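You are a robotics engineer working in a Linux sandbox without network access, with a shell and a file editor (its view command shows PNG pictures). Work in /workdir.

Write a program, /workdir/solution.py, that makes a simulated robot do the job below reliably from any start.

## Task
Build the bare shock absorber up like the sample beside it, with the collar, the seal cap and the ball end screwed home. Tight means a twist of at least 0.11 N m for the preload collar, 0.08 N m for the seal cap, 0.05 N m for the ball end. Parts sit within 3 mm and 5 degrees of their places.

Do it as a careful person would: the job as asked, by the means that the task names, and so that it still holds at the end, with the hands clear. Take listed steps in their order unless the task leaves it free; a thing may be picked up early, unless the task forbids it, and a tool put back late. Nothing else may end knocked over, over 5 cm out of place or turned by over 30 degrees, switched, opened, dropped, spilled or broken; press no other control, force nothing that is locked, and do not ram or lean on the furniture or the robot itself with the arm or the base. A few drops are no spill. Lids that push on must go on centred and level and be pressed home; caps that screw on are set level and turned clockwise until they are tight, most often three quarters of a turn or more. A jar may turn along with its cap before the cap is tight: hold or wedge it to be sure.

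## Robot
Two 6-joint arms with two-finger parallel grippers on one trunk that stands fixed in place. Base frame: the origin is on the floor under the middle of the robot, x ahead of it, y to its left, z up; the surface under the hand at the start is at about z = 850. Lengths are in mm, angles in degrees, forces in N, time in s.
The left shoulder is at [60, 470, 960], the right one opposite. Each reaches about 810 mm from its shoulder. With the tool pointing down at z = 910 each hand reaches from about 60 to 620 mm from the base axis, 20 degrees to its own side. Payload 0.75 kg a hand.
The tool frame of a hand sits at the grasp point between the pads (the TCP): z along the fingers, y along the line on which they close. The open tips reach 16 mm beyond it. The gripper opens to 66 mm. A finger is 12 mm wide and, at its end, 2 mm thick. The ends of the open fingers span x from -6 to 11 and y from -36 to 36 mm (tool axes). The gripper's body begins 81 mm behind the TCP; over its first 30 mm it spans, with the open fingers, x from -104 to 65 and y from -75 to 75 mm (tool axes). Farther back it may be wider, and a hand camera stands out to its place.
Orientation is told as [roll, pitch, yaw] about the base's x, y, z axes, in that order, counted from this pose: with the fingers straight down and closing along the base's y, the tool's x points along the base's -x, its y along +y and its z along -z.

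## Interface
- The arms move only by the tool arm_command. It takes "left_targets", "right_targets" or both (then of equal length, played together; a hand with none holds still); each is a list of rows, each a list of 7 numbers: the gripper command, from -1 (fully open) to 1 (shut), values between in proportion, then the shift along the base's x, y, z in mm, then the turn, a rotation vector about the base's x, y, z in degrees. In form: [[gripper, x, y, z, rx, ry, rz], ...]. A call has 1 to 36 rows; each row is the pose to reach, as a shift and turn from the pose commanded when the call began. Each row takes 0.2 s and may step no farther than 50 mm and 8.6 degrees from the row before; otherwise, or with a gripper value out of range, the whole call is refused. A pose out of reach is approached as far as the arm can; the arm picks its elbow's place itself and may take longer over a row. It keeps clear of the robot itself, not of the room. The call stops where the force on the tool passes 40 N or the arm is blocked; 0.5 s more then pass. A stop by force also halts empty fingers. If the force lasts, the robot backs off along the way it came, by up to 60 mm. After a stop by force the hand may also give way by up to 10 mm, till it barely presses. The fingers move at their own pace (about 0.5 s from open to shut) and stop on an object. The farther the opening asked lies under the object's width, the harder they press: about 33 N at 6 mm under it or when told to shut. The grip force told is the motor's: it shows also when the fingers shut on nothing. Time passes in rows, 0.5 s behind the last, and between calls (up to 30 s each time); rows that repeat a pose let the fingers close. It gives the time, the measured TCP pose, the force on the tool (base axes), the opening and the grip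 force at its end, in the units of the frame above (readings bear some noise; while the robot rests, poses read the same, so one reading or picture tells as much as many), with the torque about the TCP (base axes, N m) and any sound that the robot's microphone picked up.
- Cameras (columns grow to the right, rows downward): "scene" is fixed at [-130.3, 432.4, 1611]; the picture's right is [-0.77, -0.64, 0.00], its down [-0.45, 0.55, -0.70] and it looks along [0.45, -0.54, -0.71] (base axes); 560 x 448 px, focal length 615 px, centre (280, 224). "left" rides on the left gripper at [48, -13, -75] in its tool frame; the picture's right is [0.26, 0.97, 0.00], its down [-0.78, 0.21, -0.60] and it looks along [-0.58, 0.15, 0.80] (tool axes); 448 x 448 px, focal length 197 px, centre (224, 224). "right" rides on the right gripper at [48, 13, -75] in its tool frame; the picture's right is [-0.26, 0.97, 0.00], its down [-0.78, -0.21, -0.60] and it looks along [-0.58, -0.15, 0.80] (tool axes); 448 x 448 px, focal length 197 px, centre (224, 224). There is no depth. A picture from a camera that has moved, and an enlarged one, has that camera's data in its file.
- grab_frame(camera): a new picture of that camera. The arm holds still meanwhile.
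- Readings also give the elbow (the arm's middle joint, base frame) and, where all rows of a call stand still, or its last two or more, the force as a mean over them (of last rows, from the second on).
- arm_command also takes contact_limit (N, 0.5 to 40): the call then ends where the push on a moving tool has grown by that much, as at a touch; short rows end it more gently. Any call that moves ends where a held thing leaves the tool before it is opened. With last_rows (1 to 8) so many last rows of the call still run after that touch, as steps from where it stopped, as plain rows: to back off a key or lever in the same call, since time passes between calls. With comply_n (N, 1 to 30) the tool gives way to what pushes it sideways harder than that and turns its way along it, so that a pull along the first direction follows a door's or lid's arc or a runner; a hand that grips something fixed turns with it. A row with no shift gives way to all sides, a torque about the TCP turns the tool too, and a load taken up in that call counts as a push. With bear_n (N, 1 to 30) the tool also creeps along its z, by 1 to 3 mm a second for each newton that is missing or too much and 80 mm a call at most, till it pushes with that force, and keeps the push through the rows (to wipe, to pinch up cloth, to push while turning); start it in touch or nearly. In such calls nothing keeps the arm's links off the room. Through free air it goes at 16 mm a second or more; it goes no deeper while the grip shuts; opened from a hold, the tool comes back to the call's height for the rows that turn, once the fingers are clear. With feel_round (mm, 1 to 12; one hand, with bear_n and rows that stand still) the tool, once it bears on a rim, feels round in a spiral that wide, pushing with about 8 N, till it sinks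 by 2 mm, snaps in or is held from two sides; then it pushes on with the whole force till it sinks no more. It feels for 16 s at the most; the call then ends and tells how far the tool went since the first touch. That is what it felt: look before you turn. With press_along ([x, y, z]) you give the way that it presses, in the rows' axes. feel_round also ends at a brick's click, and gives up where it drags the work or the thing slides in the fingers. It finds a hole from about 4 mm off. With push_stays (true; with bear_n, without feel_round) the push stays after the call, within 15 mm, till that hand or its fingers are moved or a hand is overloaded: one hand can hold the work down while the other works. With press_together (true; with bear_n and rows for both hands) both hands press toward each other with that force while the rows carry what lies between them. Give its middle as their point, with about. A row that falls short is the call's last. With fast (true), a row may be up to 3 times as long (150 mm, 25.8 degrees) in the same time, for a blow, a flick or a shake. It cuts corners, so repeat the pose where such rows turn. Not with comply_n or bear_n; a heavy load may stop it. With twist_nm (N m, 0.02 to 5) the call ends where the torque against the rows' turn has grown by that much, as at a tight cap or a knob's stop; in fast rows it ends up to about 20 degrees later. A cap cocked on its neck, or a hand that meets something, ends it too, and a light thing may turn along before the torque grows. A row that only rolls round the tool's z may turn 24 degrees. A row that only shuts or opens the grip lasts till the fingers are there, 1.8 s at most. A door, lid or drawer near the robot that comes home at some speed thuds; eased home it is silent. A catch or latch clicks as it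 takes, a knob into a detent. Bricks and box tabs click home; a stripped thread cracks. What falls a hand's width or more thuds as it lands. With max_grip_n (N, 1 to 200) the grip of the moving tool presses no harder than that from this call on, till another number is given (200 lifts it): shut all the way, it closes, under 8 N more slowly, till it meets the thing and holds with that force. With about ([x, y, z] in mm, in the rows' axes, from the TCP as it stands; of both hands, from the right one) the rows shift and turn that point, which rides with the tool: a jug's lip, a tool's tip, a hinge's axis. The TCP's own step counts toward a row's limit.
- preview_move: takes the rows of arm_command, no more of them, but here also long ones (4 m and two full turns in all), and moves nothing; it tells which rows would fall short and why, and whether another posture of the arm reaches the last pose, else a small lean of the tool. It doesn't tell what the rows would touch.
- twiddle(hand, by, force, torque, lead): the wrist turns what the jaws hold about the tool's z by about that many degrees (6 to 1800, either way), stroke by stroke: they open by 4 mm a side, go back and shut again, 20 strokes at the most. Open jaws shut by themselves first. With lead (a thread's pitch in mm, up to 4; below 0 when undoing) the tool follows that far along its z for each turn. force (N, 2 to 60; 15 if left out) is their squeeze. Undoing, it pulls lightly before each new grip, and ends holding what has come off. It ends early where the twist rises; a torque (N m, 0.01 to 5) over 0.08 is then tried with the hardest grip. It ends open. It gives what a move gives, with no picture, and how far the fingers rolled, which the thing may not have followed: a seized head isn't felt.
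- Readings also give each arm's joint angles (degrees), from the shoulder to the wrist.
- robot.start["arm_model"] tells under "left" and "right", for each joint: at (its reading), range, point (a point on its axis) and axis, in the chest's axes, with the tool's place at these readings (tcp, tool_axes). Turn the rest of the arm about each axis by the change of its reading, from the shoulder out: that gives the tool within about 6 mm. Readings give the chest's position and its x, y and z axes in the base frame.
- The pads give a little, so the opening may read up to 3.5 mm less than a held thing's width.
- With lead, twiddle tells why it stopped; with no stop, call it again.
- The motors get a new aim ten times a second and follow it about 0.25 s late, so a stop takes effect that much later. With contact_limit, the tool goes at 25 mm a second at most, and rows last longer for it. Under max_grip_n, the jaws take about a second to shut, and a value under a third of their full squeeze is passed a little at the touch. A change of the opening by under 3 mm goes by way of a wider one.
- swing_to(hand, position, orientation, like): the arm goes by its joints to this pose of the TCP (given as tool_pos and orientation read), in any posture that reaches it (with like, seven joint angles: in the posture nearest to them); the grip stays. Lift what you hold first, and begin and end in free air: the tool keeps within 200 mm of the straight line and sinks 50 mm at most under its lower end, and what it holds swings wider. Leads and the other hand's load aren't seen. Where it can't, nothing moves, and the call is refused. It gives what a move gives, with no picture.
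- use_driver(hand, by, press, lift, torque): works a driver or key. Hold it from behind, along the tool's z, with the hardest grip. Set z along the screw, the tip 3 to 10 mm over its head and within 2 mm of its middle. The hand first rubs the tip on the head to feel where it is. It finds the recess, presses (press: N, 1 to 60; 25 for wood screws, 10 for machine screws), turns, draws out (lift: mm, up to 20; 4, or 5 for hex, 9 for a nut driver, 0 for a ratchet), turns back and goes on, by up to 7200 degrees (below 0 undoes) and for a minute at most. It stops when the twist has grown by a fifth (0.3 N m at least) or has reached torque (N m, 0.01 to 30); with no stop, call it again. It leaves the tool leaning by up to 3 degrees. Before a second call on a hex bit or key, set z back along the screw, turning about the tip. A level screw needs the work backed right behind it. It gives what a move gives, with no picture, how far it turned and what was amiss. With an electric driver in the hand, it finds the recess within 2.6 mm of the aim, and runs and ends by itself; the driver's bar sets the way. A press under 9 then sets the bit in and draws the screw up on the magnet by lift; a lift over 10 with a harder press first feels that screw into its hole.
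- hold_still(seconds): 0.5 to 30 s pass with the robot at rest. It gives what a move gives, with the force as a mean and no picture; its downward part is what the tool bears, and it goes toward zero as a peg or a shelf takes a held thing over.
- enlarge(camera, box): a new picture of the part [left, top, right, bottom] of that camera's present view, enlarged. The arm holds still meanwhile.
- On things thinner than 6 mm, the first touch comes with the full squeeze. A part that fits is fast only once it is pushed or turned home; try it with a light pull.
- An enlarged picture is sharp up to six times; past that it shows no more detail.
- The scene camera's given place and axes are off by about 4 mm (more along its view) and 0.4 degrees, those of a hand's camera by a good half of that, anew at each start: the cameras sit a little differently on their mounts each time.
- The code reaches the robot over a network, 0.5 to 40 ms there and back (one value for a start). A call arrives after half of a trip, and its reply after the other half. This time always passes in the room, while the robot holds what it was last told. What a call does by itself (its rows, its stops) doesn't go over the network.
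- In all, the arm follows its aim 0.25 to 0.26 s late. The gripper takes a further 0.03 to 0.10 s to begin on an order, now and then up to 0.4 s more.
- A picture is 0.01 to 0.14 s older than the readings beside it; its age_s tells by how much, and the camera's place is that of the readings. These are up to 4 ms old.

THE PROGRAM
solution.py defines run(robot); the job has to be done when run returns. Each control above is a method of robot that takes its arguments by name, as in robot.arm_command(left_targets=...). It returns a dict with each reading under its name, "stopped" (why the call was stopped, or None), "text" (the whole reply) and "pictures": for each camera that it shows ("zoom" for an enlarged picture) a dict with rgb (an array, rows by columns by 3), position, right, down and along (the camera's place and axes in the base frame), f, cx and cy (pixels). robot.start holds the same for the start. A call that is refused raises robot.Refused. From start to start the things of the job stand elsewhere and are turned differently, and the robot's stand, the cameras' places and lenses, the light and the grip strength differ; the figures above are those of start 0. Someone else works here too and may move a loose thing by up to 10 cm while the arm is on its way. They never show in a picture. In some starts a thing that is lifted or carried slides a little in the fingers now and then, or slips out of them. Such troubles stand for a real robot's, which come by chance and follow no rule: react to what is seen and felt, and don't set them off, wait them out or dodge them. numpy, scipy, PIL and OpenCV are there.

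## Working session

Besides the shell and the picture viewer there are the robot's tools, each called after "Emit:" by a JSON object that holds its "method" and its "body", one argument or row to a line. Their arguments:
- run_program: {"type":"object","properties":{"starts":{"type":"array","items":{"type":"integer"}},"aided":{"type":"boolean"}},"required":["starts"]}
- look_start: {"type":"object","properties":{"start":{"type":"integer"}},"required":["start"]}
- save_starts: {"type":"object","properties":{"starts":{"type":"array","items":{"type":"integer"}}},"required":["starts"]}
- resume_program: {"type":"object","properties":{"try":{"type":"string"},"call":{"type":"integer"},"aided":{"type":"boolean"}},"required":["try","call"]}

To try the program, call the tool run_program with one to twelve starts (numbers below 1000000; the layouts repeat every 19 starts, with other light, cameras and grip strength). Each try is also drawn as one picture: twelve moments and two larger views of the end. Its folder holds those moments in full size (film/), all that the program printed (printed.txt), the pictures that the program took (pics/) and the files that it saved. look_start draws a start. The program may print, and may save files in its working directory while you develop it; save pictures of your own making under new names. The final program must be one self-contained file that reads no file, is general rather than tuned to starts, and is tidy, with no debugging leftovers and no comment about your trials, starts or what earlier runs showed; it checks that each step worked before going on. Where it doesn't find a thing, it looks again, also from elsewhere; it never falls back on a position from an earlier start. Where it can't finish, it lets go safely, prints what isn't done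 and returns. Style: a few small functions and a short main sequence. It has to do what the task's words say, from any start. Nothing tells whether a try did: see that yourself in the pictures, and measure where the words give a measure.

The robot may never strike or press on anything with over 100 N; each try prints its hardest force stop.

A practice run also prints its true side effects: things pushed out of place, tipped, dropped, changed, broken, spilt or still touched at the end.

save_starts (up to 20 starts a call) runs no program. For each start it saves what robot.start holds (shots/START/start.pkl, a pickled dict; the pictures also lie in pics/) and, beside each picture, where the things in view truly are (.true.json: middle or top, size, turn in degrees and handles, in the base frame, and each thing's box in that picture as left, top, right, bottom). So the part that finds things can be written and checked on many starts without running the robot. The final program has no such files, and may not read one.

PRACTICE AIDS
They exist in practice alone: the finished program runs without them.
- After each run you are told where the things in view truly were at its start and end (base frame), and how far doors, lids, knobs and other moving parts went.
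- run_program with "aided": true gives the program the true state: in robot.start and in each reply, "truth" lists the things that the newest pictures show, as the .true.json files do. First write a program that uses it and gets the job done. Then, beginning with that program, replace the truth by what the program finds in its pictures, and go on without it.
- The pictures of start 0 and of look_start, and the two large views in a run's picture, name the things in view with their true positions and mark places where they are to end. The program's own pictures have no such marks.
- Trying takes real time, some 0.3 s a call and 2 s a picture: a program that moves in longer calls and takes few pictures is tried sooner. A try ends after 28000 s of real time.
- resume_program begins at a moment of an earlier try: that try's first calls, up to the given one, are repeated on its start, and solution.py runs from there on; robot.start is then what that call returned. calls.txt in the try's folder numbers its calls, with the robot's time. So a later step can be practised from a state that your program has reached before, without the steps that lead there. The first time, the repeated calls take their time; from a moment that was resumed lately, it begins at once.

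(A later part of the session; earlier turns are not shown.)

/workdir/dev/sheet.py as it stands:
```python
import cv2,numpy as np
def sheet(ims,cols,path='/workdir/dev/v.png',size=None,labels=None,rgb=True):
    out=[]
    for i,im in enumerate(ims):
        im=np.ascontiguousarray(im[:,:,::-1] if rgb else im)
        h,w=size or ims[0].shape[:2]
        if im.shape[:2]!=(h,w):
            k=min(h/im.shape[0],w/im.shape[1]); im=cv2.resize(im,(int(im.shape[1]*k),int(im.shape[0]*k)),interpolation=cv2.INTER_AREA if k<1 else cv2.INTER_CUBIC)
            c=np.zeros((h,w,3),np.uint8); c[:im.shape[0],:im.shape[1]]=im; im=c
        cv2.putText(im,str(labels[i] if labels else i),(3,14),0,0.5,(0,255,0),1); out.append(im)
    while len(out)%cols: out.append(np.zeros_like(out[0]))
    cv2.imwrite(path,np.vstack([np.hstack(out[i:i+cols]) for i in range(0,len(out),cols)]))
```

```bash
cd /workdir; sed -n 1130,1420p dev/vis.py; cat src/exp8.py; cat src/exp13.py
```

```text
        prepare(bench, arm)
        bench.travel(arm, lookout(arm, before[part] - [back, 0, 0], 200, swing))
        arm.set_opening(FULL_WIDTH)
        found = scan(bench, arm, before[part], list(before))
        if part in found and all(norm(p.footing(bench.loose[p])[:3, 3] - before[p]) < 12 for p in found):
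            return choose_grasp(bench, part, [arm])
    del bench.loose[part]
    raise Trouble(f"the {part.name} is no longer where it was")


def grasp(arm, part, P, frame):
    """Shuts the fingers on the part, which has the pose P and is then placed by this frame."""
    arm.set_opening(0, max_grip_n=7)   # a gentle touch first, which does not tip the part
    if not part.fits(arm.set_opening(0, max_grip_n=200)):
        arm.set_opening(2 * part.radius + 16)
        raise Trouble(f"the fingers missed the {part.name}")
    arm.held, arm.grip, arm.spin = part, inv(arm.tool()) @ frame, inv(frame) @ P
    arm.grip[1, 3] = 0


def take(bench, part):
    arm, hand, frame, direct = approach(bench, part)
    P, arm.opening = bench.loose[part], 2 * part.radius + 16
    bench.tried[part, arm, hand[2, 0].round(2)] += 1
    bench.travel(arm, part.footing(P) @ hand)
    arm.move(within_reach(arm, raised(part.footing(P) @ hand, part.height - part.hold + 25)))
    P = see_below(arm, part, P)
    arm.come_down(part.footing(P) @ hand)
    grasp(arm, part, P, part.footing(P) @ frame)
    del bench.loose[part]
    if not direct:
        put_down(bench, arm, part)


def lift_off(bench, part, P):
    """Takes a part that has caught askew on the shock back to the table."""
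    place, room, options = pose(apply(P, part.height / 2 * UP) - part.height / 2 * UP), bench.room(part, mounting=True), []
    yaws = heading(P[:3, 2]) + np.array([0, 20, -20, 180, 160, 200])   # the pads take it across its slant
    for arm, lean in product(bench.arms, LEANS):
        grip = grip_for(part.hold, lean)
        cost, yaw = best_yaw(arm, [place], grip, STROKE_OPENING, room, yaws)
        options.append((cost + (lean / 8) ** 2, arm, place @ pose(R=turn(yaw * UP)), grip))
    cost, arm, frame, grip = min(options, key=lambda option: option[0])
    if cost == np.inf:
        raise Trouble(f"no hand gets at the {part.name}")
    prepare(bench, arm)
    arm.opening = STROKE_OPENING
    bench.travel(arm, frame @ inv(grip))
    sight_stand(bench, arm)
    arm.come_down(frame @ inv(grip))
    grasp(arm, part, P, frame)
    put_down(bench, arm, part)


def put_down(bench, arm, part):
    """Sets the held part on a free spot near the stand, from where it is easily taken."""
    options, room = [], bench.room(part)
    builder = min(bench.arms, key=lambda a: norm(a.shoulder - bench.stand[:3, 3]))
    for place in apply(bench.stand, grid(np.array([0, 70, 0]), 90, 240, 45)):
        if (norm(room[0][:, :2] - place[:2], axis=1) - room[0][:, 3]).min() > part.radius + 30:
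            cost, yaw = best_yaw(arm, [pose(place)], arm.grip, 2 * part.radius + 12, room)
            again = best_yaw(builder, [pose(place)], grip_for(part.hold, 0), 2 * part.radius + 16, room)[0]
            options.append((cost + 2 * min(again, 20) + norm(place - arm.tool()[:3, 3]) / 100, yaw, place))
    _, yaw, place = min(options, key=lambda option: option[0])
    T = holding(pose(place), yaw, arm.grip)
    bench.travel(arm, T)
    arm.come_down(raised(T, overhang(arm)))
    arm.set_opening(2 * part.radius + 12)
    arm.held, bench.loose[part] = None, pose(place, turn(yaw * UP)) @ arm.spin


def lower(arm, at, z, within):
    """Lowers the held part to the height z, rocking it if it catches."""
    for push, rock in ((2, 0), (4, 1.5), (6, 2.5)):
        ring = circle(rock, 0, 6)[:, :3] if rock else []
        arm.move(*[pose(shift) @ at(z - push) for shift in ring], at(z - push), pace=2.5, touching=True)
        if (arm.tool() @ arm.grip)[2, 3] - TABLE < z + within:
            return
    raise Trouble(f"the {arm.held.name} does not go down")


def put_on(bench, arm, part):
    """Lowers the held part over the shaft and lets go of it in its place."""
    cost, yaw = mounting_yaw(bench, arm, part, arm.grip)
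    if cost == np.inf or abs(arm.grip[1, 2]) > 0.12:   # or it leans so that the shaft would meet a finger
        return put_down(bench, arm, part)

    def at(z):
        return within_reach(arm, holding(raised(bench.stand, z), yaw, arm.grip), arm.grip[:3, 3])
    gate = gate_for(part)
    bench.travel(arm, at(SHAFT_TOP))
    sight_stand(bench, arm)
    see_held(arm)
    arm.move(*[at(z) for z in sorted({SHAFT_TOP + 7.5, gate + 5}, reverse=True)], pace=12)
    see_held(arm)
    arm.settle(at(gate + 1), 0.55, 2, lever=arm.grip[:3, 3])
    low = max(landing(part) + 0.5 + overhang(arm), LOWEST_GRIP + 12)
    for z in np.linspace(gate, low, int((gate - low) / 13) + 2)[1:]:
        lower(arm, at, z, 2.7 if z < part.seat + 5 else 5)
    arm.set_opening(2 * part.radius + 9)
    arm.held = None


def feel_for_load(arm):
    """Notices when the fingers have lost their part."""
    if arm.held and arm.set_opening(0) < 2:
        arm.held = None


def recover(bench, part):
    """Looks for a part that has gone missing, on the table and then on the shock. Tells whether it turned up."""
    bench.lost.add(part)
    search(bench, [part])
    if part not in bench.loose and (P := see_caught(bench, part)) is not None:
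        lift_off(bench, part, P)
    return part in bench.loose


def mount(bench, part):
    """Does whatever comes next for this part, until it is seen on the shock."""
    failures = 0
    for _ in range(24):
        holder = next((arm for arm in bench.arms if arm.held), None)
        try:
            if holder and (failures % 4 == 3 or tilt_of(holder.spin) > 1):
                failures += 1
                put_down(bench, holder, part)
            elif holder:
                put_on(bench, holder, part)
            elif part in bench.loose:
                take(bench, part)
            elif (gap := gap_to_seat(bench, part)) is None:
                if not recover(bench, part):
                    break
            elif gap < 2.5 or part.tight:
                return
            else:
                print(f"The {part.name} has caught {gap:.0f} mm over its seat; twisting it down.")
                Strokes(bench, part).stroke(SQUEEZE, 22, 44, 0.05)
        except (Trouble, bench.robot.Refused) as trouble:
            print(f"Trying again: {trouble}.")
            failures += 1
            for arm in bench.arms:
                feel_for_load(arm)
    raise Trouble(f"the {part.name} could not be put on")


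# ---------------------------------------------------------------- screwing

def stroke_plan(bench, part):
    """The arm that turns the part with the least lean, that lean, its grip, and the yaws from and to which it can."""
    P, room = raised(bench.stand, landing(part)), bench.room(part, mounting=True)
    for lean in range(0, 30, 3):
        for arm in sorted(bench.arms, key=lambda arm: arm.parked):
            grip, runs = grip_for(part.hold, lean, min(lean / 6, 3)), [[]]
            for yaw in bearing(arm, P[:3, 3]) + np.arange(155, -160, -5):
                if strain(arm, holding(P, yaw, grip), STROKE_OPENING, room, 2.0) < np.inf:
                    runs[-1].append(yaw)
                else:
                    runs.append([])
            longest = max(runs, key=len)
            if len(longest) > 16:
                return arm, lean, grip, longest[0], longest[-1]
    raise Trouble(f"no hand can turn the {part.name}")


class Strokes:
    """The strokes with which a hand turns a part on the shock. To begin with, the hand comes over the part."""

    def __init__(self, bench, part):
        arm, self.lean, self.grip, self.first, self.last = stroke_plan(bench, part)
        self.bench, self.part, self.arm, self.yaw, self.turned, self.twists = bench, part, arm, self.first, 0, []
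        over = raised(self.at(self.first), part.height - part.hold + 7)
        prepare(bench, arm)
        arm.opening = STROKE_OPENING
        bench.travel(arm, over)
        sight_stand(bench, arm)
        arm.move(within_reach(arm, raised(over, 2)), pace=15)
        arm.settle(within_reach(arm, over), 1.5, 2)

    def at(self, yaw):
        z = max(self.part.seat, landing(self.part) - self.turned / 360, LOWEST_GRIP)
        return holding(raised(self.bench.stand, z), yaw, self.grip)

    def turn_hand(self, yaw):
        if self.lean == 0:
            self.arm.roll(yaw - self.yaw)
        else:
            yaws = np.linspace(self.yaw, yaw, int(abs(yaw - self.yaw) / 7) + 2)[1:]
            self.arm.play([self.arm.angles_for(self.at(yaw)) for yaw in yaws], touching=True)
        self.yaw = yaw

    def take_hold(self, force):
        """Shuts the fingers on the part, turned back for a new stroke. Gives their width."""
        arm, goal = self.arm, self.at(self.first)
        if self.yaw != self.first:
            self.turn_hand(self.first)
        for _ in range(4):
            arm.settle(goal, 1.0, 1.4)
            width = arm.set_opening(0, max_grip_n=force)
            if self.part.fits(width) and abs(step_between(goal, arm.tool())[2]) < 3.5:
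                return width
            arm.set_opening(STROKE_OPENING)
        raise Trouble(f"the fingers do not get hold of the {self.part.name}")

    def stroke(self, force, step, span, limit):
        """Grips, turns by up to span until the twist passes the limit, and lets go. Gives the greatest twist,
        and whether the fingers rolled round the part instead of turning it."""
        arm, end, width = self.arm, max(self.last, self.first - span), self.take_hold(force)
        if self.lean == 0:
            arm.press(1.5)
        places, most, rolled = [arm.tips()], 0, False
        while self.yaw > end + 5 and most < limit and not rolled:
            by = min(step, self.yaw - end)
            self.turn_hand(self.yaw - by)
            self.turned += by
            self.twists.append(arm.twist())
            most = max(most, self.twists[-1] - np.median(self.twists + [WRIST_FRICTION] * 5))
            drift = arm.tips() - places[-(24 // step):][0]
            rolled = norm(drift[:2]) > 1.8 or arm.read("width") < width - 1.2
            places.append(arm.tips())
        arm.set_opening(STROKE_OPENING)
        return most, rolled


def tighten(strokes):
    """Turns until the part has resisted fresh grips. Gives the greatest twist that it took."""
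    tight = strokes.part.tight
    felt, sure = tight + TWIST_NOISE, 1.3 * tight + TWIST_NOISE
    while strokes.turned < 2400:
        twist, rolled = strokes.stroke(SQUEEZE, 22, 360, felt)
        squeeze, proof, most = SQUEEZE, 0, 0
        while twist > felt or rolled:
            twist, rolled = strokes.stroke(squeeze, 6, 36, 2 * tight + TWIST_NOISE)
            proof, most = proof + (3 if twist > sure else 1), max(most, twist)
            if proof >= 6 and most > felt:
                return most
            if proof > 12:
                break
            squeeze = squeeze if twist > sure else 200
    raise Trouble(f"the {strokes.part.name} does not get tight")


def screw(bench, part):
    """Screws the part home: until it is felt to be tight and seen to be down."""
    for _ in range(4):
        try:
            twist, gap = tighten(Strokes(bench, part)), gap_to_seat(bench, part)
            if gap is None or gap > 2:
                raise Trouble(f"the {part.name} is not down on its seat")
            return print(f"The {part.name} is screwed home with {twist:.2f} N m.")
        except (Trouble, bench.robot.Refused) as trouble:
            print(f"Trying again: {trouble}.")
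            for arm in bench.arms:
                arm.set_opening(STROKE_OPENING)
            mount(bench, part)
    raise Trouble(f"the {part.name} could not be screwed home")


# ---------------------------------------------------------------- the job

def clear_hands(bench):
    """Sets down what a hand still holds, and takes both hands away."""
    for arm in bench.arms:
        try:
            if arm.held:
                put_down(bench, arm, arm.held)
            bench.park(arm)
        except (Trouble, bench.robot.Refused) as trouble:
            print(f"The {arm.side} hand could not be taken away: {trouble}.")


def run(robot):
    bench = Bench(robot)
    try:
        find_stand(bench)
        search(bench, PARTS)
        for part in PARTS:
            mount(bench, part)
            if part.tight:
                screw(bench, part)
            bench.model.mounted.append(part)
        print("The shock absorber is built.")
    except (Trouble, robot.Refused) as trouble:
        print(f"Stopped: {trouble}. Not done: {', '.join(part.name for part in PARTS[len(bench.model.mounted):])}.")
    clear_hands(bench)


def save_scan(bench,arm,pic,part,places):
    if part in bench.lost:
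        D.n+=1; say(f' [{D.n}] scanpic',part.name)
        pickle.dump(dict(tag='scan '+part.name,stand=bench.stand,truth=dict(D.truth),clock=D.clock,side=arm.side,lens=arm.lens(),tool=arm.tool(),width=float(arm.read('width')),centre=places.mean(0),pic={k:pic[k] for k in('rgb','position','right','down','along','f','cx','cy')}),open(f's{D.n:03d}.pkl','wb'))
wrap('find_in',before=save_scan,after=lambda r,b,arm,pic,part,pl:part in b.lost and say('FOUND',part.name,None if r is None else (part.footing(r)[:3,3].round(),'head %.0f tilt %.0f'%(heading(r[:3,2]),tilt_of(r))),tr(part)))
def tip(bench,part,rng):
    g=globals(); ug,by=upright_grasps,best_yaw
    def tipping(bench,arm,part):
        footing,room=part.footing(bench.loose[part]),bench.room(part)
        for lean,tau in((-32,-76),(32,69)):
            grip=grip_for(part.hold,lean); cost,yaw=by(arm,[footing],grip,2*part.radius+16,room)
            if cost<np.inf:
                f=pose(R=turn(yaw*UP)); yield cost,f@inv(grip),f@about([np.sign(tau)*part.radius,0,0],turn([0,-tau,0])),False
    def random_yaw(arm,places,grip,opening,room,yaws=None):
        if not arm.held: return by(arm,places,grip,opening,room)
        c,y=by(arm,places,grip,opening,room,rng.choice(range(-180,180,10),6)); return c+rng.uniform(0,12),y
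    g['upright_grasps'],g['best_yaw']=tipping,random_yaw
    try: take(bench,part)
    finally: g['upright_grasps'],g['best_yaw']=ug,by
def _run(robot):
    bench=Bench(robot); find_stand(bench); search(bench,PARTS)
    rng=np.random.default_rng(int(abs(robot.start['left_tool_pos'][0])*10))
    for part in [PARTS[i] for i in rng.permutation([2,3,4,6])]:
        try: tip(bench,part,rng)
        except Trouble as e:
            print(part.name,'not tipped',e)
            for arm in bench.arms:
                feel_for_load(arm)
                if arm.held:
                    try: put_down(bench,arm,part)
                    except Trouble: arm.set_opening(50); arm.held=None
            if part in bench.loose: continue
        bench.loose.pop(part,None); bench.lost.add(part); events=[]; t0=D.clock; bench.tiles=cycle(TILES); first=None
        say('TIPPED',part.name)
        for k in range(8):
            try:
                holder=next((a for a in bench.arms if a.held),None)
                if holder: put_down(bench,holder,part); continue
                if part not in bench.loose:
                    search(bench,[part]); first=first or dict(D.truth[part.name])
                    if part not in bench.loose: events.append('unfound'); break
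                if not lies(bench.loose[part]):
                    approach(bench,part)
                    if not lies(bench.loose[part]): events.append('seen upright'); break
                take(bench,part); events.append('righted')
            except Trouble as e:
                events.append(str(e)[:40])
                for arm in bench.arms: feel_for_load(arm)
        t=D.truth[part.name]; msg=f"{part.name}: tilt {first['tilt']} z {first['centre'][2]} -> {t['tilt']} {events} {D.clock-t0:.0f}s"
        print(msg); say('RESULT',msg); bench.lost.discard(part)
    clear_hands(bench)


np.set_printoptions(precision=1, suppress=True, linewidth=200)
_send=Arm.send
def send(self,commands,turn_limit=8.0,**options):
    last=commands[-1]
    try: _send(self,commands,turn_limit,**options)
    finally:
        print('  cmd',last,'diff',last-self.angles(),'raw',self.read('joint angles')[JOINTS]-self.angles(),'sag',self.sag,[l[:150] for l in self.reading['text'].split('\n') if 'reach' in l])
Arm.send=send
def run(robot):
    cam=dict(position=[0,0,0],right=[1,0,0],down=[0,1,0],along=[0,0,1])
    class R:
        start=dict(robot.start,pictures=dict(left=cam,right=cam)); arm_command=staticmethod(robot.arm_command)
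    bench=Bench(R); arm=bench.arms[0]; bench.arms[1].parked=True
    arm.command,arm.sag=arm.angles()+SAG/2,SAG
    B=np.array([293,-100,850.])
    def go(name,T):
        print(name)
        try: bench.travel(arm,T)
        except Trouble as e: print('   TROUBLE',e)
    go('view',lookout(arm,np.array([265,130,850.]),172))
    for k in range(2):
        go('lookout',lookout(arm,B-[25,0,0],200,0))
        go('grasp',holding(pose(B),-70,grip_for(7.2,16)))
        go('lookout',lookout(arm,B-[25,0,0],200,0))
        go('reversed',holding(pose(B),160,grip_for(7.2,-16)))
```

```bash
cd /workdir; ls runs | tail -20; ls runs/045_start4102 | head -20; tail -30 runs/045_start4102/printed.txt; cat src/exp14.py; cat src/z_dev.py
```

```text
039_start5009
039_start5010
039_start5011
040_start5000
041_start5000
042_start5000
043_start5000
044_start5000
045_start1001
045_start1009
045_start3003
045_start4101
045_start4102
045_start4103
045_start4104
045_start4105
045_start4106
045_start5000
045_start5002
045_start5011
calls.txt
film
film.png
log.txt
pics
printed.txt
recs.json
solution.py
t001.jpg
t002.jpg
t003.jpg
t004.jpg
t005.jpg
t006.jpg
t007.jpg
t008.jpg
t009.jpg
t010.jpg
t011.jpg
t012.jpg
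lost
9 cycles


D.save=False
import random, json
def thread(bench,arm,part,rec):
    cost,yaw=mounting_yaw(bench,arm,part,arm.grip)
    if cost==np.inf: rec['out']='noyaw'; return
    def at(z): return within_reach(arm,holding(raised(bench.stand,z),yaw,arm.grip),arm.grip[:3,3])
    gate=gate_for(part); g0=arm.grip.copy()
    bench.travel(arm,at(SHAFT_TOP)); sight_stand(bench,arm)
    try: see_held(arm)
    finally:
        rec['tilt']=round(float(tilt_of(inv(g0)@arm.grip)),1); rec['tip']=round(float(lowest_tip(inv(arm.grip))),1); rec['grip']=arm.grip[:3,3].round(1).tolist()
    arm.move(*[at(z) for z in sorted({SHAFT_TOP+7.5,gate+5},reverse=True)],pace=12)
    see_held(arm)
    arm.settle(at(gate+1),0.55,2,lever=arm.grip[:3,3])
    rec['out']='threading'
    try: lower(arm,at,gate-11,5)
    finally: arm.move(at(gate-5),at(gate+8),pace=8,touching=True)
    rec['out']='ok'
def run(robot):
    global LEANS
    robot=Spy(robot); bench=Bench(robot); rng=random.Random(int(robot.start['left_tool_pos'][0]*10)); all_leans=LEANS; recs=[]
    _pd=globals()['put_down']
    try:
        find_stand(bench); search(bench,PARTS)
        for k in range(12):
            P=bench.loose.pop(BUMP,None); bench.lost.discard(BUMP)
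            object.__setattr__(BUMP,'hold',(5.4,7.2)[(k+k//2)%2]); bench.tried.clear()
            if P is None:
                bench.lost.add(BUMP); search(bench,[BUMP])
                if BUMP not in bench.loose: print('lost'); break
            else: bench.loose[BUMP]=P
            lean=rng.choice([0,0,8,-8,16,-16]); rec=dict(hold=BUMP.hold,lean=lean,lies=bool(lies(bench.loose[BUMP])),out='take'); LEANS=(lean,)
            if not any(c[0]<np.inf and c[3] for a in bench.arms for c in upright_grasps(bench,a,BUMP)): LEANS=all_leans; rec['lean']=None
            try:
                take(bench,BUMP)
                arm=next((a for a in bench.arms if a.held),None)
                if arm is None: rec['out']='relay'
                else:
                    rec['w']=float(arm.read('width')); rec['z']=round(float(arm.tips()[2]-TABLE),1); rec['out']='carry'
                    thread(bench,arm,BUMP,rec)
            except (Trouble,robot.Refused) as e:
                rec['err']=str(e)[-75:]
                for a in bench.arms: feel_for_load(a)
            try:
                for a in bench.arms:
                    if a.held: put_down(bench,a,BUMP)
            except (Trouble,robot.Refused) as e:
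                rec['err2']=str(e)[-75:]
                for a in bench.arms:
                    feel_for_load(a)
                    if a.held: put_down(bench,a,BUMP)
            recs.append(rec); say('REC',rec); json.dump(recs,open('recs.json','w'))
            if time.time()-D.t0>1800: break
    except Exception: say(traceback.format_exc()); print(traceback.format_exc()[-300:])
    print(len(recs),'cycles')


# ======== development hooks
import pickle, time, functools, traceback
np.set_printoptions(precision=2, suppress=True, linewidth=250)
class D: robot=None; bench=None; n=0; clock=0; truth={}; tag=''; fit=None; t0=time.time(); save=True; arm=None
def say(*a):
    with open('log.txt','a') as f: print(f'{D.clock:6.1f}',*a,file=f)
def draw(pic, T, shape):
    im = pic['rgb'].copy()
    for u, v in in_picture(pic, T, shape(inv(T)[:3, 3]))[1]: im[int(v):int(v)+2, int(u)] = (0,255,0)
    return im
class Spy:
    Refused=property(lambda s:s.r.Refused)
    def __init__(s,robot): s.r=robot; s.start=robot.start; s.calls=0; s.note(robot.start)
    def note(s,r):
        D.clock=r.get('clock',D.clock)
        for t in r.get('truth',[]): D.truth[t['name']]=dict(t,at=D.clock)
    def __getattr__(s,name):
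        def call(**k):
            r=getattr(s.r,name)(**k); s.note(r); s.calls+=1
            extra=[l for l in r['text'].split('\n') if l.strip() and not l.startswith(('left_','right_','clock','chest','left joints','right joints'))]
            if r.get('stopped') or (extra and name=='arm_command'): say('   call',s.calls,name,'stopped:',r.get('stopped'),extra)
            return r
        return call
def tr(part):
    t=D.truth.get(part.name)
    return f"true {t['centre']} yaw {t['yaw']} tilt {t['tilt']} age {D.clock-t['at']:.0f}" if t else ''
def state(arm):
    O=D.bench.stand[:3,3] if D.bench.stand is not None else 0
    return f"{arm.side[0]} tips {(arm.tool()@[0,0,TIPS,1])[:3]-O} tilt {180-tilt_of(arm.tool()):.1f} F {arm.read('force').round()} w {arm.read('width')} g {arm.read('grip_force')}"+(f" part {(arm.tool()@arm.grip)[:3,3]-O}" if arm.held else '')
def wrap(name,before=None,after=None,owner=None):
    f=getattr(owner,name) if owner else globals()[name]
    @functools.wraps(f)
    def g(*a,**k):
        if before: before(*a,**k)
        try: r=f(*a,**k)
        except Trouble as e: say('TROUBLE in',name,':',e); raise
        if after: after(r,*a,**k)
        return r
    setattr(owner,name,g) if owner else globals().__setitem__(name,g)
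def after_locate(r,pic,shape,guesses,doubt):
    share,T,H=r; D.fit=(pic,T,share); D.n+=1
    say(f' [{D.n}] {D.tag} share {share:.2f} off',untwist(inv(guesses[0])@T),'doubt',np.array(doubt))
    cv2.imwrite(f't{D.n:03d}.jpg',draw(pic,T,shape)[:,:,::-1],[cv2.IMWRITE_JPEG_QUALITY,85])
    if D.save:
        arm=D.arm; more=dict(side=arm.side,lens=arm.lens(),tool=arm.tool(),width=float(arm.read('width')),grip=arm.grip,spin=arm.spin,held=arm.held and arm.held.name) if arm else {}
        pickle.dump(dict(tag=D.tag,T=T,share=share,guesses=guesses,doubt=doubt,stand=D.bench.stand,mounted=[p.name for p in D.bench.model.mounted],truth=dict(D.truth),pic={k:pic[k] for k in('rgb','position','right','down','along','f','cx','cy')},**more),open(f't{D.n:03d}.pkl','wb'))
wrap('locate',after=after_locate)
wrap('likeness',after=lambda r,*a:setattr(D,'like',r))
def tag(t): D.tag=t
wrap('look',before=lambda arm,*a,**k:setattr(D,'arm',arm),owner=Arm)
wrap('find_fingers',before=lambda arm:tag('fingers'),owner=Arm)
wrap('find_stand',before=lambda b:tag('scene'),after=lambda r,b:say('STAND',untwist(b.stand)))
wrap('see_stand',before=lambda b,arm:tag('stand'))
wrap('see_caught',before=lambda b,p:say('CAUGHT?',p.name),after=lambda r,b,p:say('CAUGHT',None if r is None else (apply(r,p.height/2*UP),'head %.0f tilt %.0f'%(heading(r[:3,2]),tilt_of(r))),tr(p)))
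wrap('calibrate',after=lambda r,arm,*a:len(arm.sightings)==3 and say('cal',arm.side,arm.calibration),owner=Arm)
wrap('see_below',before=lambda arm,part,P:tag('table '+part.name))
wrap('see_held',before=lambda arm:tag('held '+arm.held.name),after=lambda r,arm:say('    grip',arm.grip[:3,3],arm.grip[:3,2]*57.3,state(arm)))
wrap('see_part',after=lambda r,arm,part,*a,**k:say('    like %.2f'%D.like,'colour %.2f'%colour_share(D.fit[0],part,D.fit[1]),'ok' if r[0] else 'NO',(arm.camera()@D.fit[1])[:3,3],'spin %.0f'%untwist(arm.camera()@D.fit[1])[5],tr(part)))
wrap('gap_to_seat',before=lambda b,part:say('INSPECT',part.name),after=lambda r,b,part:say('GAP',part.name,r and round(r,1),tr(part)))
_sp=see_part
def see_part(arm,part,P,doubt,shape=None,*a,**k):
    if shape and not arm.held: tag('mounted '+part.name)
    if k.get('colour'): tag('far '+part.name)
    return _sp(arm,part,P,doubt,shape,*a,**k)
def after_likely(r,pic,camera,thing,*a):
    if r: say('   likely',getattr(thing,'name','stand'),[(round(float(c),2),P[:2,3].round().tolist()) for c,P in r[:2]])
wrap('likely_poses',after=after_likely)
wrap('scan',before=lambda b,arm,c,parts:say('SCAN',arm.side,c.round()))
wrap('choose_grasp',after=lambda r,b,part,arms:say('GRASP',part.name,r[0].side,'yaw %.0f'%heading(-r[1][:3,0]),'lean %.0f'%np.degrees(np.arcsin(-r[1][2,0])),'direct',r[3],'lies',lies(b.loose[part]),'tilt %.0f'%(90-tilt_of(r[2]))))
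wrap('take',before=lambda b,part:say('TAKE',part.name,'call',b.robot.calls))
wrap('put_on',before=lambda b,arm,part:say('PUT ON',part.name,'call',b.robot.calls))
wrap('put_down',before=lambda b,arm,part:say('PUT DOWN',part.name))
wrap('screw',before=lambda b,part:say('SCREW',part.name,'call',b.robot.calls))
wrap('stroke_plan',after=lambda r,b,part:say('STROKES',r[0].side,r[1],np.array(r[3:])))
wrap('set_opening',after=lambda r,arm,o,**k:say('  open %.0f'%o,state(arm)),owner=Arm)
wrap('move',after=lambda r,arm,*g,**k:k.get('touching') and say('  touch to %.1f'%((g[-1]@arm.grip)[2,3]-TABLE),state(arm)),owner=Arm)
wrap('settle',after=lambda r,arm,goal,*a,**k:say('  settled',apply(goal,k.get('lever',(0,0,TIPS)))-apply(arm.tool(),k.get('lever',(0,0,TIPS)))),owner=Arm)
PLAYS=[]
def before_play(arm,path,touching=False): D.before=arm.angles(); D.cmd=arm.command; D.sag=arm.sag
def after_play(r,arm,path,touching=False):
    PLAYS.append(dict(side=arm.side,before=D.before,cmd0=D.cmd,sag0=D.sag,want=path[-1],prev=path[-2] if len(path)>1 else D.before,n=len(path),cmd=arm.command,q=arm.angles(),touching=touching,settle=D.settle,clock=D.clock,J=arm.forward(arm.angles())[1],held=bool(arm.held)))
D.settle=0; D.count=0
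wrap('play',before=before_play,after=after_play,owner=Arm)
def before_settle(*a,**k): D.count+=1; D.settle=D.count
wrap('settle',before=before_settle,after=lambda *a,**k:setattr(D,'settle',0),owner=Arm)
def stroke_log(r,arm):
    s=D.strokes; t=D.truth.get(s.part.name,{})
    say(f'   turned {s.turned:.0f} tw {r:.2f} med {np.median(s.twists+[r]):.2f} lag6 {abs((arm.command-arm.angles())[5]):.1f}',state(arm),t.get('yaw'),t.get('centre'),t.get('tilt'))
wrap('twist',after=stroke_log,owner=Arm)
wrap('stroke',before=lambda s,*a:setattr(D,'strokes',s),after=lambda r,s,*a:say('  stroke',a[0],'most %.2f'%r[0],'rolled',r[1]),owner=Strokes)
_Bench=Bench
class Bench(_Bench):
    def __init__(s,robot): super().__init__(robot); D.bench=s
_run=run
def run(robot):
    try: _run(Spy(robot))
    except Exception: say(traceback.format_exc()); print(traceback.format_exc()[-600:])
    pickle.dump(PLAYS,open('plays.pkl','wb'))
    say('END',[p.name for p in D.bench.model.mounted],'real %.0f'%(time.time()-D.t0))
```

```bash
cd /workdir; grep -n "REC\|TAKE\|TROUBLE\|SCAN" runs/045_start4102/log.txt | tail -50 | cut -c1-220; sed -n 345,385p runs/045_start4102/calls.txt | cut -c1-160; ls runs/045_start4102/pics | tail -60 | tr '\n' ' '; cat dev/pp.py
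```

```text
9:  40.6 SCAN right [387. -78. 850.]
34:  68.4 SCAN left [388. 132. 850.]
42:  76.0 SCAN right [ 386. -278.  850.]
46:  81.5 SCAN left [389. 312. 850.]
50:  81.5 TAKE bump stop call 39
53:  89.5 SCAN right [303. -14. 850.]
88: 129.7 REC {'hold': 5.4, 'lean': 16, 'lies': False, 'out': 'ok', 'w': 12.2, 'z': 3.3, 'tilt': 0.2, 'tip': 0.8, 'grip': [4.0, -0.2, 20.1]}
89: 129.7 TAKE bump stop call 71
92: 134.5 SCAN right [287. -52. 850.]
132: 189.7 REC {'hold': 7.2, 'lean': None, 'lies': False, 'out': 'ok', 'w': 12.0, 'z': 4.9, 'tilt': 0.3, 'tip': 4.9, 'grip': [4.5, -0.1, 23.5]}
133: 189.7 TAKE bump stop call 118
136: 193.9 SCAN right [287. -52. 850.]
176: 235.8 REC {'hold': 7.2, 'lean': 8, 'lies': False, 'out': 'ok', 'w': 12.2, 'z': 1.3, 'tilt': 1.9, 'tip': 0.2, 'grip': [2.3, -0.1, 19.1]}
177: 235.8 TAKE bump stop call 152
180: 240.7 SCAN right [287. -52. 850.]
220: 286.1 REC {'hold': 5.4, 'lean': None, 'lies': False, 'out': 'ok', 'w': 12.2, 'z': 2.4, 'tilt': 0.1, 'tip': 1.1, 'grip': [3.3, -0.2, 20.0]}
221: 286.1 TAKE bump stop call 188
224: 290.3 SCAN right [287. -52. 850.]
264: 364.2 REC {'hold': 5.4, 'lean': -16, 'lies': False, 'out': 'ok', 'w': 12.2, 'z': 0.5, 'tilt': 0.7, 'tip': 1.0, 'grip': [0.5, -0.1, 19.7]}
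265: 364.2 TAKE bump stop call 242
268: 370.7 SCAN right [287. -52. 850.]
308: 409.0 REC {'hold': 7.2, 'lean': None, 'lies': False, 'out': 'ok', 'w': 12.2, 'z': 4.0, 'tilt': 1.7, 'tip': 2.9, 'grip': [4.3, -0.1, 21.6]}
309: 409.0 TAKE bump stop call 273
312: 413.2 SCAN right [287. -52. 850.]
352: 460.1 REC {'hold': 7.2, 'lean': -16, 'lies': False, 'out': 'ok', 'w': 12.2, 'z': 0.5, 'tilt': 0.2, 'tip': 1.1, 'grip': [0.4, -0.2, 19.8]}
353: 460.1 TAKE bump stop call 309
356: 466.9 SCAN right [287. -52. 850.]
396: 505.9 REC {'hold': 5.4, 'lean': None, 'lies': False, 'out': 'ok', 'w': 13.0, 'z': 3.3, 'tilt': 2.7, 'tip': 1.3, 'grip': [4.5, -0.1, 20.0]}
397: 505.9 TAKE bump stop call 341
400: 510.2 SCAN right [287. -52. 850.]
423: 533.4 TROUBLE in play : stopped in row 4 (right hand): the held thing left the tool; the commanded pose is now the measured one
424: 533.4 TROUBLE in move : stopped in row 4 (right hand): the held thing left the tool; the commanded pose is now the measured one
426: 534.4 REC {'hold': 5.4, 'lean': -8, 'lies': False, 'out': 'carry', 'w': 13.3, 'z': 3.9, 'err': '): the held thing left the tool; the commanded pose is now the measured one'}
427: 543.3 SCAN left [307.  22. 850.]
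428: 558.9 SCAN right [ 306. -158.  850.]
437: 574.9 SCAN left [308. 202. 850.]
438: 587.6 SCAN right [ 306. -338.  850.]
439: 599.9 SCAN left [309. 382. 850.]
440: 611.2 SCAN left [477.  22. 850.]
443: 625.2 SCAN right [ 476. -158.  850.]
446: 639.7 SCAN left [478. 202. 850.]
447: 652.1 SCAN right [ 476. -338.  850.]
448: 666.1 SCAN left [479. 382. 850.]
449: 680.7 SCAN right [387. -78. 850.]
456: 697.2 SCAN left [388. 132. 850.]
457: 712.2 SCAN right [ 386. -278.  850.]
458: 727.5 SCAN left [389. 312. 850.]
345 510.5 s enlarge
346 515.4 s enlarge
347 517.3 s enlarge
348 517.8 s enlarge
349 521.8 s arm_command
350 523.5 s arm_command
351 523.5 s enlarge
352 525.3 s arm_command
353 526.2 s arm_command
354 527.1 s arm_command
355 528.1 s arm_command
356 529.0 s arm_command
357 531.1 s arm_command
358 532.1 s arm_command
359 533.4 s arm_command
360 534.4 s arm_command
361 539.5 s arm_command
362 543.3 s arm_command
363 543.3 s enlarge
364 555.4 s arm_command
365 558.9 s arm_command
366 559.0 s enlarge
367 559.3 s enlarge
368 567.8 s enlarge
369 568.3 s enlarge
370 572.1 s arm_command
371 574.9 s arm_command
372 575.0 s enlarge
373 584.5 s arm_command
374 587.6 s arm_command
375 587.6 s enlarge
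376 597.6 s arm_command
377 599.9 s arm_command
378 599.9 s enlarge
379 611.2 s arm_command
380 611.2 s enlarge
381 622.0 s arm_command
382 625.2 s arm_command
383 625.2 s enlarge
384 636.4 s arm_command
385 639.7 s arm_command
367_zoom.json 367_zoom.png 368_zoom.json 368_zoom.png 369_zoom.json 369_zoom.png 372_zoom.json 372_zoom.png 373_zoom.json 373_zoom.png 385_zoom.json 385_zoom.png 386_zoom.json 386_zoom.png 387_zoom.json 387_zoom.png 388_zoom.json 388_zoom.png 389_zoom.json 389_zoom.png 393_zoom.json 393_zoom.png 405_zoom.json 405_zoom.png 409_zoom.json 409_zoom.png 410_zoom.json 410_zoom.png 411_zoom.json 411_zoom.png 412_zoom.json 412_zoom.png 415_zoom.json 415_zoom.png 419_zoom.json 419_zoom.png 422_zoom.json 422_zoom.png 424_zoom.json 424_zoom.png 428_zoom.json 428_zoom.png 431_zoom.json 431_zoom.png 434_zoom.json 434_zoom.png 438_zoom.json 438_zoom.png 441_zoom.json 441_zoom.png 442_zoom.json 442_zoom.png 443_zoom.json 443_zoom.png 446_zoom.json 446_zoom.png 450_zoom.json 450_zoom.png 453_zoom.json 453_zoom.png import sys,cv2,glob,os
sys.path.insert(0,'/workdir/dev')
from sheet import sheet
d=sys.argv[1]; ns=sys.argv[2:]
fs=[glob.glob(f'{d}/pics/{int(n):03d}_*.png')[0] for n in ns]
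sheet([cv2.imread(f) for f in fs],min(5,len(fs)),size=(300,300) if len(fs)>4 else (448,448),labels=ns,rgb=False)
```

```bash
cd /workdir; sed -n 400,460p runs/045_start4102/log.txt | cut -c1-220; python3 dev/pp.py runs/045_start4102 385 386 387 388 389 409 410 411 412 442
```

```text
 510.2 SCAN right [287. -52. 850.]
 510.2    likely preload collar [(0.23, [399.0, -157.0])]
 510.2  [98] far preload collar share 0.55 off [-0.31 -0.31 -0.33  0.05  0.12  0.  ] doubt [2.  2.  0.4 0.2 0.2 0.1]
 510.2     like 0.80 colour 0.81 ok [ 398.7  -157.8   849.67] spin 0 true [397.0, -159.0, 854.0] yaw -66.0 tilt 0 age 0
 510.2    likely ball end [(0.26, [297.0, -132.0]), (0.37, [297.0, -132.0])]
 510.2  [99] far ball end share 0.79 off [-0.29 -0.91 -0.2  -0.13 -0.03 -6.71] doubt [ 2.   2.   0.4  0.2  0.2 10. ]
 510.2     like 0.91 colour 0.92 ok [ 297.05 -133.45  849.8 ] spin 13 true [296.0, -135.0, 864.0] yaw -165.0 tilt 0 age 0
 510.2    likely spacer ring [(0.89, [340.0, 73.0]), (0.9, [339.0, -52.0])]
 510.2    likely seal cap [(0.75, [336.0, 75.0]), (0.86, [336.0, 35.0])]
 510.2    likely spring cup [(0.56, [395.0, -156.0]), (0.8, [240.0, -150.0])]
 510.2  [100] far spring cup share 0.41 off [ 0.73 -1.1   0.16 -0.02 -0.03  0.  ] doubt [2.  2.  0.4 0.2 0.2 0.1]
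 510.2     like 0.49 colour 0.38 NO [ 395.73 -157.59  850.16] spin 0 true [306.0, 326.0, 856.0] yaw -15.0 tilt 0 age 0
 510.2    likely bump stop [(0.29, [285.0, -52.0])]
 510.2  [101] far bump stop share 0.40 off [-0.55 -1.17 -0.08  0.02 -0.05  0.  ] doubt [2.  2.  0.4 0.2 0.2 0.1]
 510.2     like 0.74 colour 1.00 ok [284.46 -53.66 849.92] spin 0 true [283.0, -55.0, 855.0] yaw 36.0 tilt 0 age 0
 510.2 GRASP bump stop right yaw 100 lean -8 direct True lies False tilt 90
 523.5  [102] table bump stop share 0.81 off [ 1.4   0.9  -1.54  0.01  0.01 -0.  ] doubt [3.  3.  1.5 0.2 0.2 0.1]
 523.5     like 0.83 colour 1.00 ok [285.86 -52.76 848.46] spin 0 true [283.0, -55.0, 855.0] yaw 36.0 tilt 0 age 0
 525.3   settled [0.73 0.19 1.15]
 529.0   settled [-0.6   0.26 -2.42]
 531.1   open 0 r tips [-90.17 -31.25   3.64] tilt 8.1 F [-0. -1.  0.] w 13.8 g 8.7
 532.1   open 0 r tips [-90.73 -32.55   3.88] tilt 8.5 F [-2. -6. -0.] w 13.3 g 33.1
 533.4    call 359 arm_command stopped: stopped in row 4 (right hand): the held thing left the tool; the commanded pose is now the measured one ['stopped in row 4 (right hand): the held thing left the tool; the commanded
 533.4 TROUBLE in play : stopped in row 4 (right hand): the held thing left the tool; the commanded pose is now the measured one
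 533.4 TROUBLE in move : stopped in row 4 (right hand): the held thing left the tool; the commanded pose is now the measured one
 534.4   open 0 r tips [-89.01 -28.8   65.7 ] tilt 8.5 F [1. 1. 3.] w 0.0 g 26.1 part [-88.63 -30.9   60.28]
 534.4 REC {'hold': 5.4, 'lean': -8, 'lies': False, 'out': 'carry', 'w': 13.3, 'z': 3.9, 'err': '): the held thing left the tool; the commanded pose is now the measured one'}
 543.3 SCAN left [307.  22. 850.]
 558.9 SCAN right [ 306. -158.  850.]
 558.9    likely bump stop [(0.55, [403.0, -113.0])]
 558.9  [103] far bump stop share 0.28 off [-0.2  -0.21 -0.   -0.   -0.01  0.  ] doubt [2.  2.  0.4 0.2 0.2 0.1]
 558.9     like 0.31 colour 1.00 NO [ 403.28 -112.81  850.  ] spin 0 true [401.0, -116.0, 857.0] yaw 39.0 tilt 115 age 0
 558.9    likely bump stop [(0.54, [406.0, -116.0]), (0.55, [406.0, -109.0])]
 558.9  [104] far bump stop share 0.37 off [ 0.35  1.39  0.12  4.4   2.51 -0.01] doubt [2.  2.  2.  6.  6.  0.1]
 558.9     like 0.40 colour 0.81 NO [ 404.6  -117.01  856.85] spin 99 true [401.0, -116.0, 857.0] yaw 39.0 tilt 115 age 0
 558.9  [105] far bump stop share 0.39 off [ 1.11 -0.34  2.7  -6.57 -2.    0.  ] doubt [2.  2.  2.  6.  6.  0.1]
 558.9     like 0.33 colour 0.81 NO [ 403.92 -111.34  856.09] spin -95 true [401.0, -116.0, 857.0] yaw 39.0 tilt 115 age 0
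 574.9 SCAN left [308. 202. 850.]
 587.6 SCAN right [ 306. -338.  850.]
 599.9 SCAN left [309. 382. 850.]
 611.2 SCAN left [477.  22. 850.]
 611.2    likely bump stop [(0.68, [402.0, -112.0])]
 611.2    likely bump stop [(0.61, [399.0, -113.0]), (0.62, [398.0, -112.0])]
 625.2 SCAN right [ 476. -158.  850.]
 625.2    likely bump stop [(0.7, [401.0, -113.0])]
 625.2    likely bump stop [(0.62, [407.0, -111.0]), (0.62, [407.0, -110.0])]
 639.7 SCAN left [478. 202. 850.]
 652.1 SCAN right [ 476. -338.  850.]
 666.1 SCAN left [479. 382. 850.]
 680.7 SCAN right [387. -78. 850.]
 680.7    likely bump stop [(0.61, [404.0, -114.0])]
 680.7    likely bump stop [(0.54, [406.0, -116.0]), (0.56, [405.0, -117.0])]
 680.7  [106] far bump stop share 0.44 off [-0.79  0.28 -1.01  2.49  8.37 -0.02] doubt [2.  2.  2.  6.  6.  0.1]
 680.7     like 0.35 colour 0.88 NO [ 406.57 -117.29  857.99] spin 96 true [401.0, -116.0, 857.0] yaw 39.0 tilt 115 age 0
 680.7  [107] far bump stop share 0.38 off [  -0.31   -1.3     9.77 -177.33    0.06   12.98] doubt [2.  2.  2.  6.  6.  0.1]
 680.7     like 0.37 colour 1.00 NO [ 400.04 -108.77  857.51] spin -43 true [401.0, -116.0, 857.0] yaw 39.0 tilt 115 age 0
 697.2 SCAN left [388. 132. 850.]
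 712.2 SCAN right [ 386. -278.  850.]
 727.5 SCAN left [389. 312. 850.]
```

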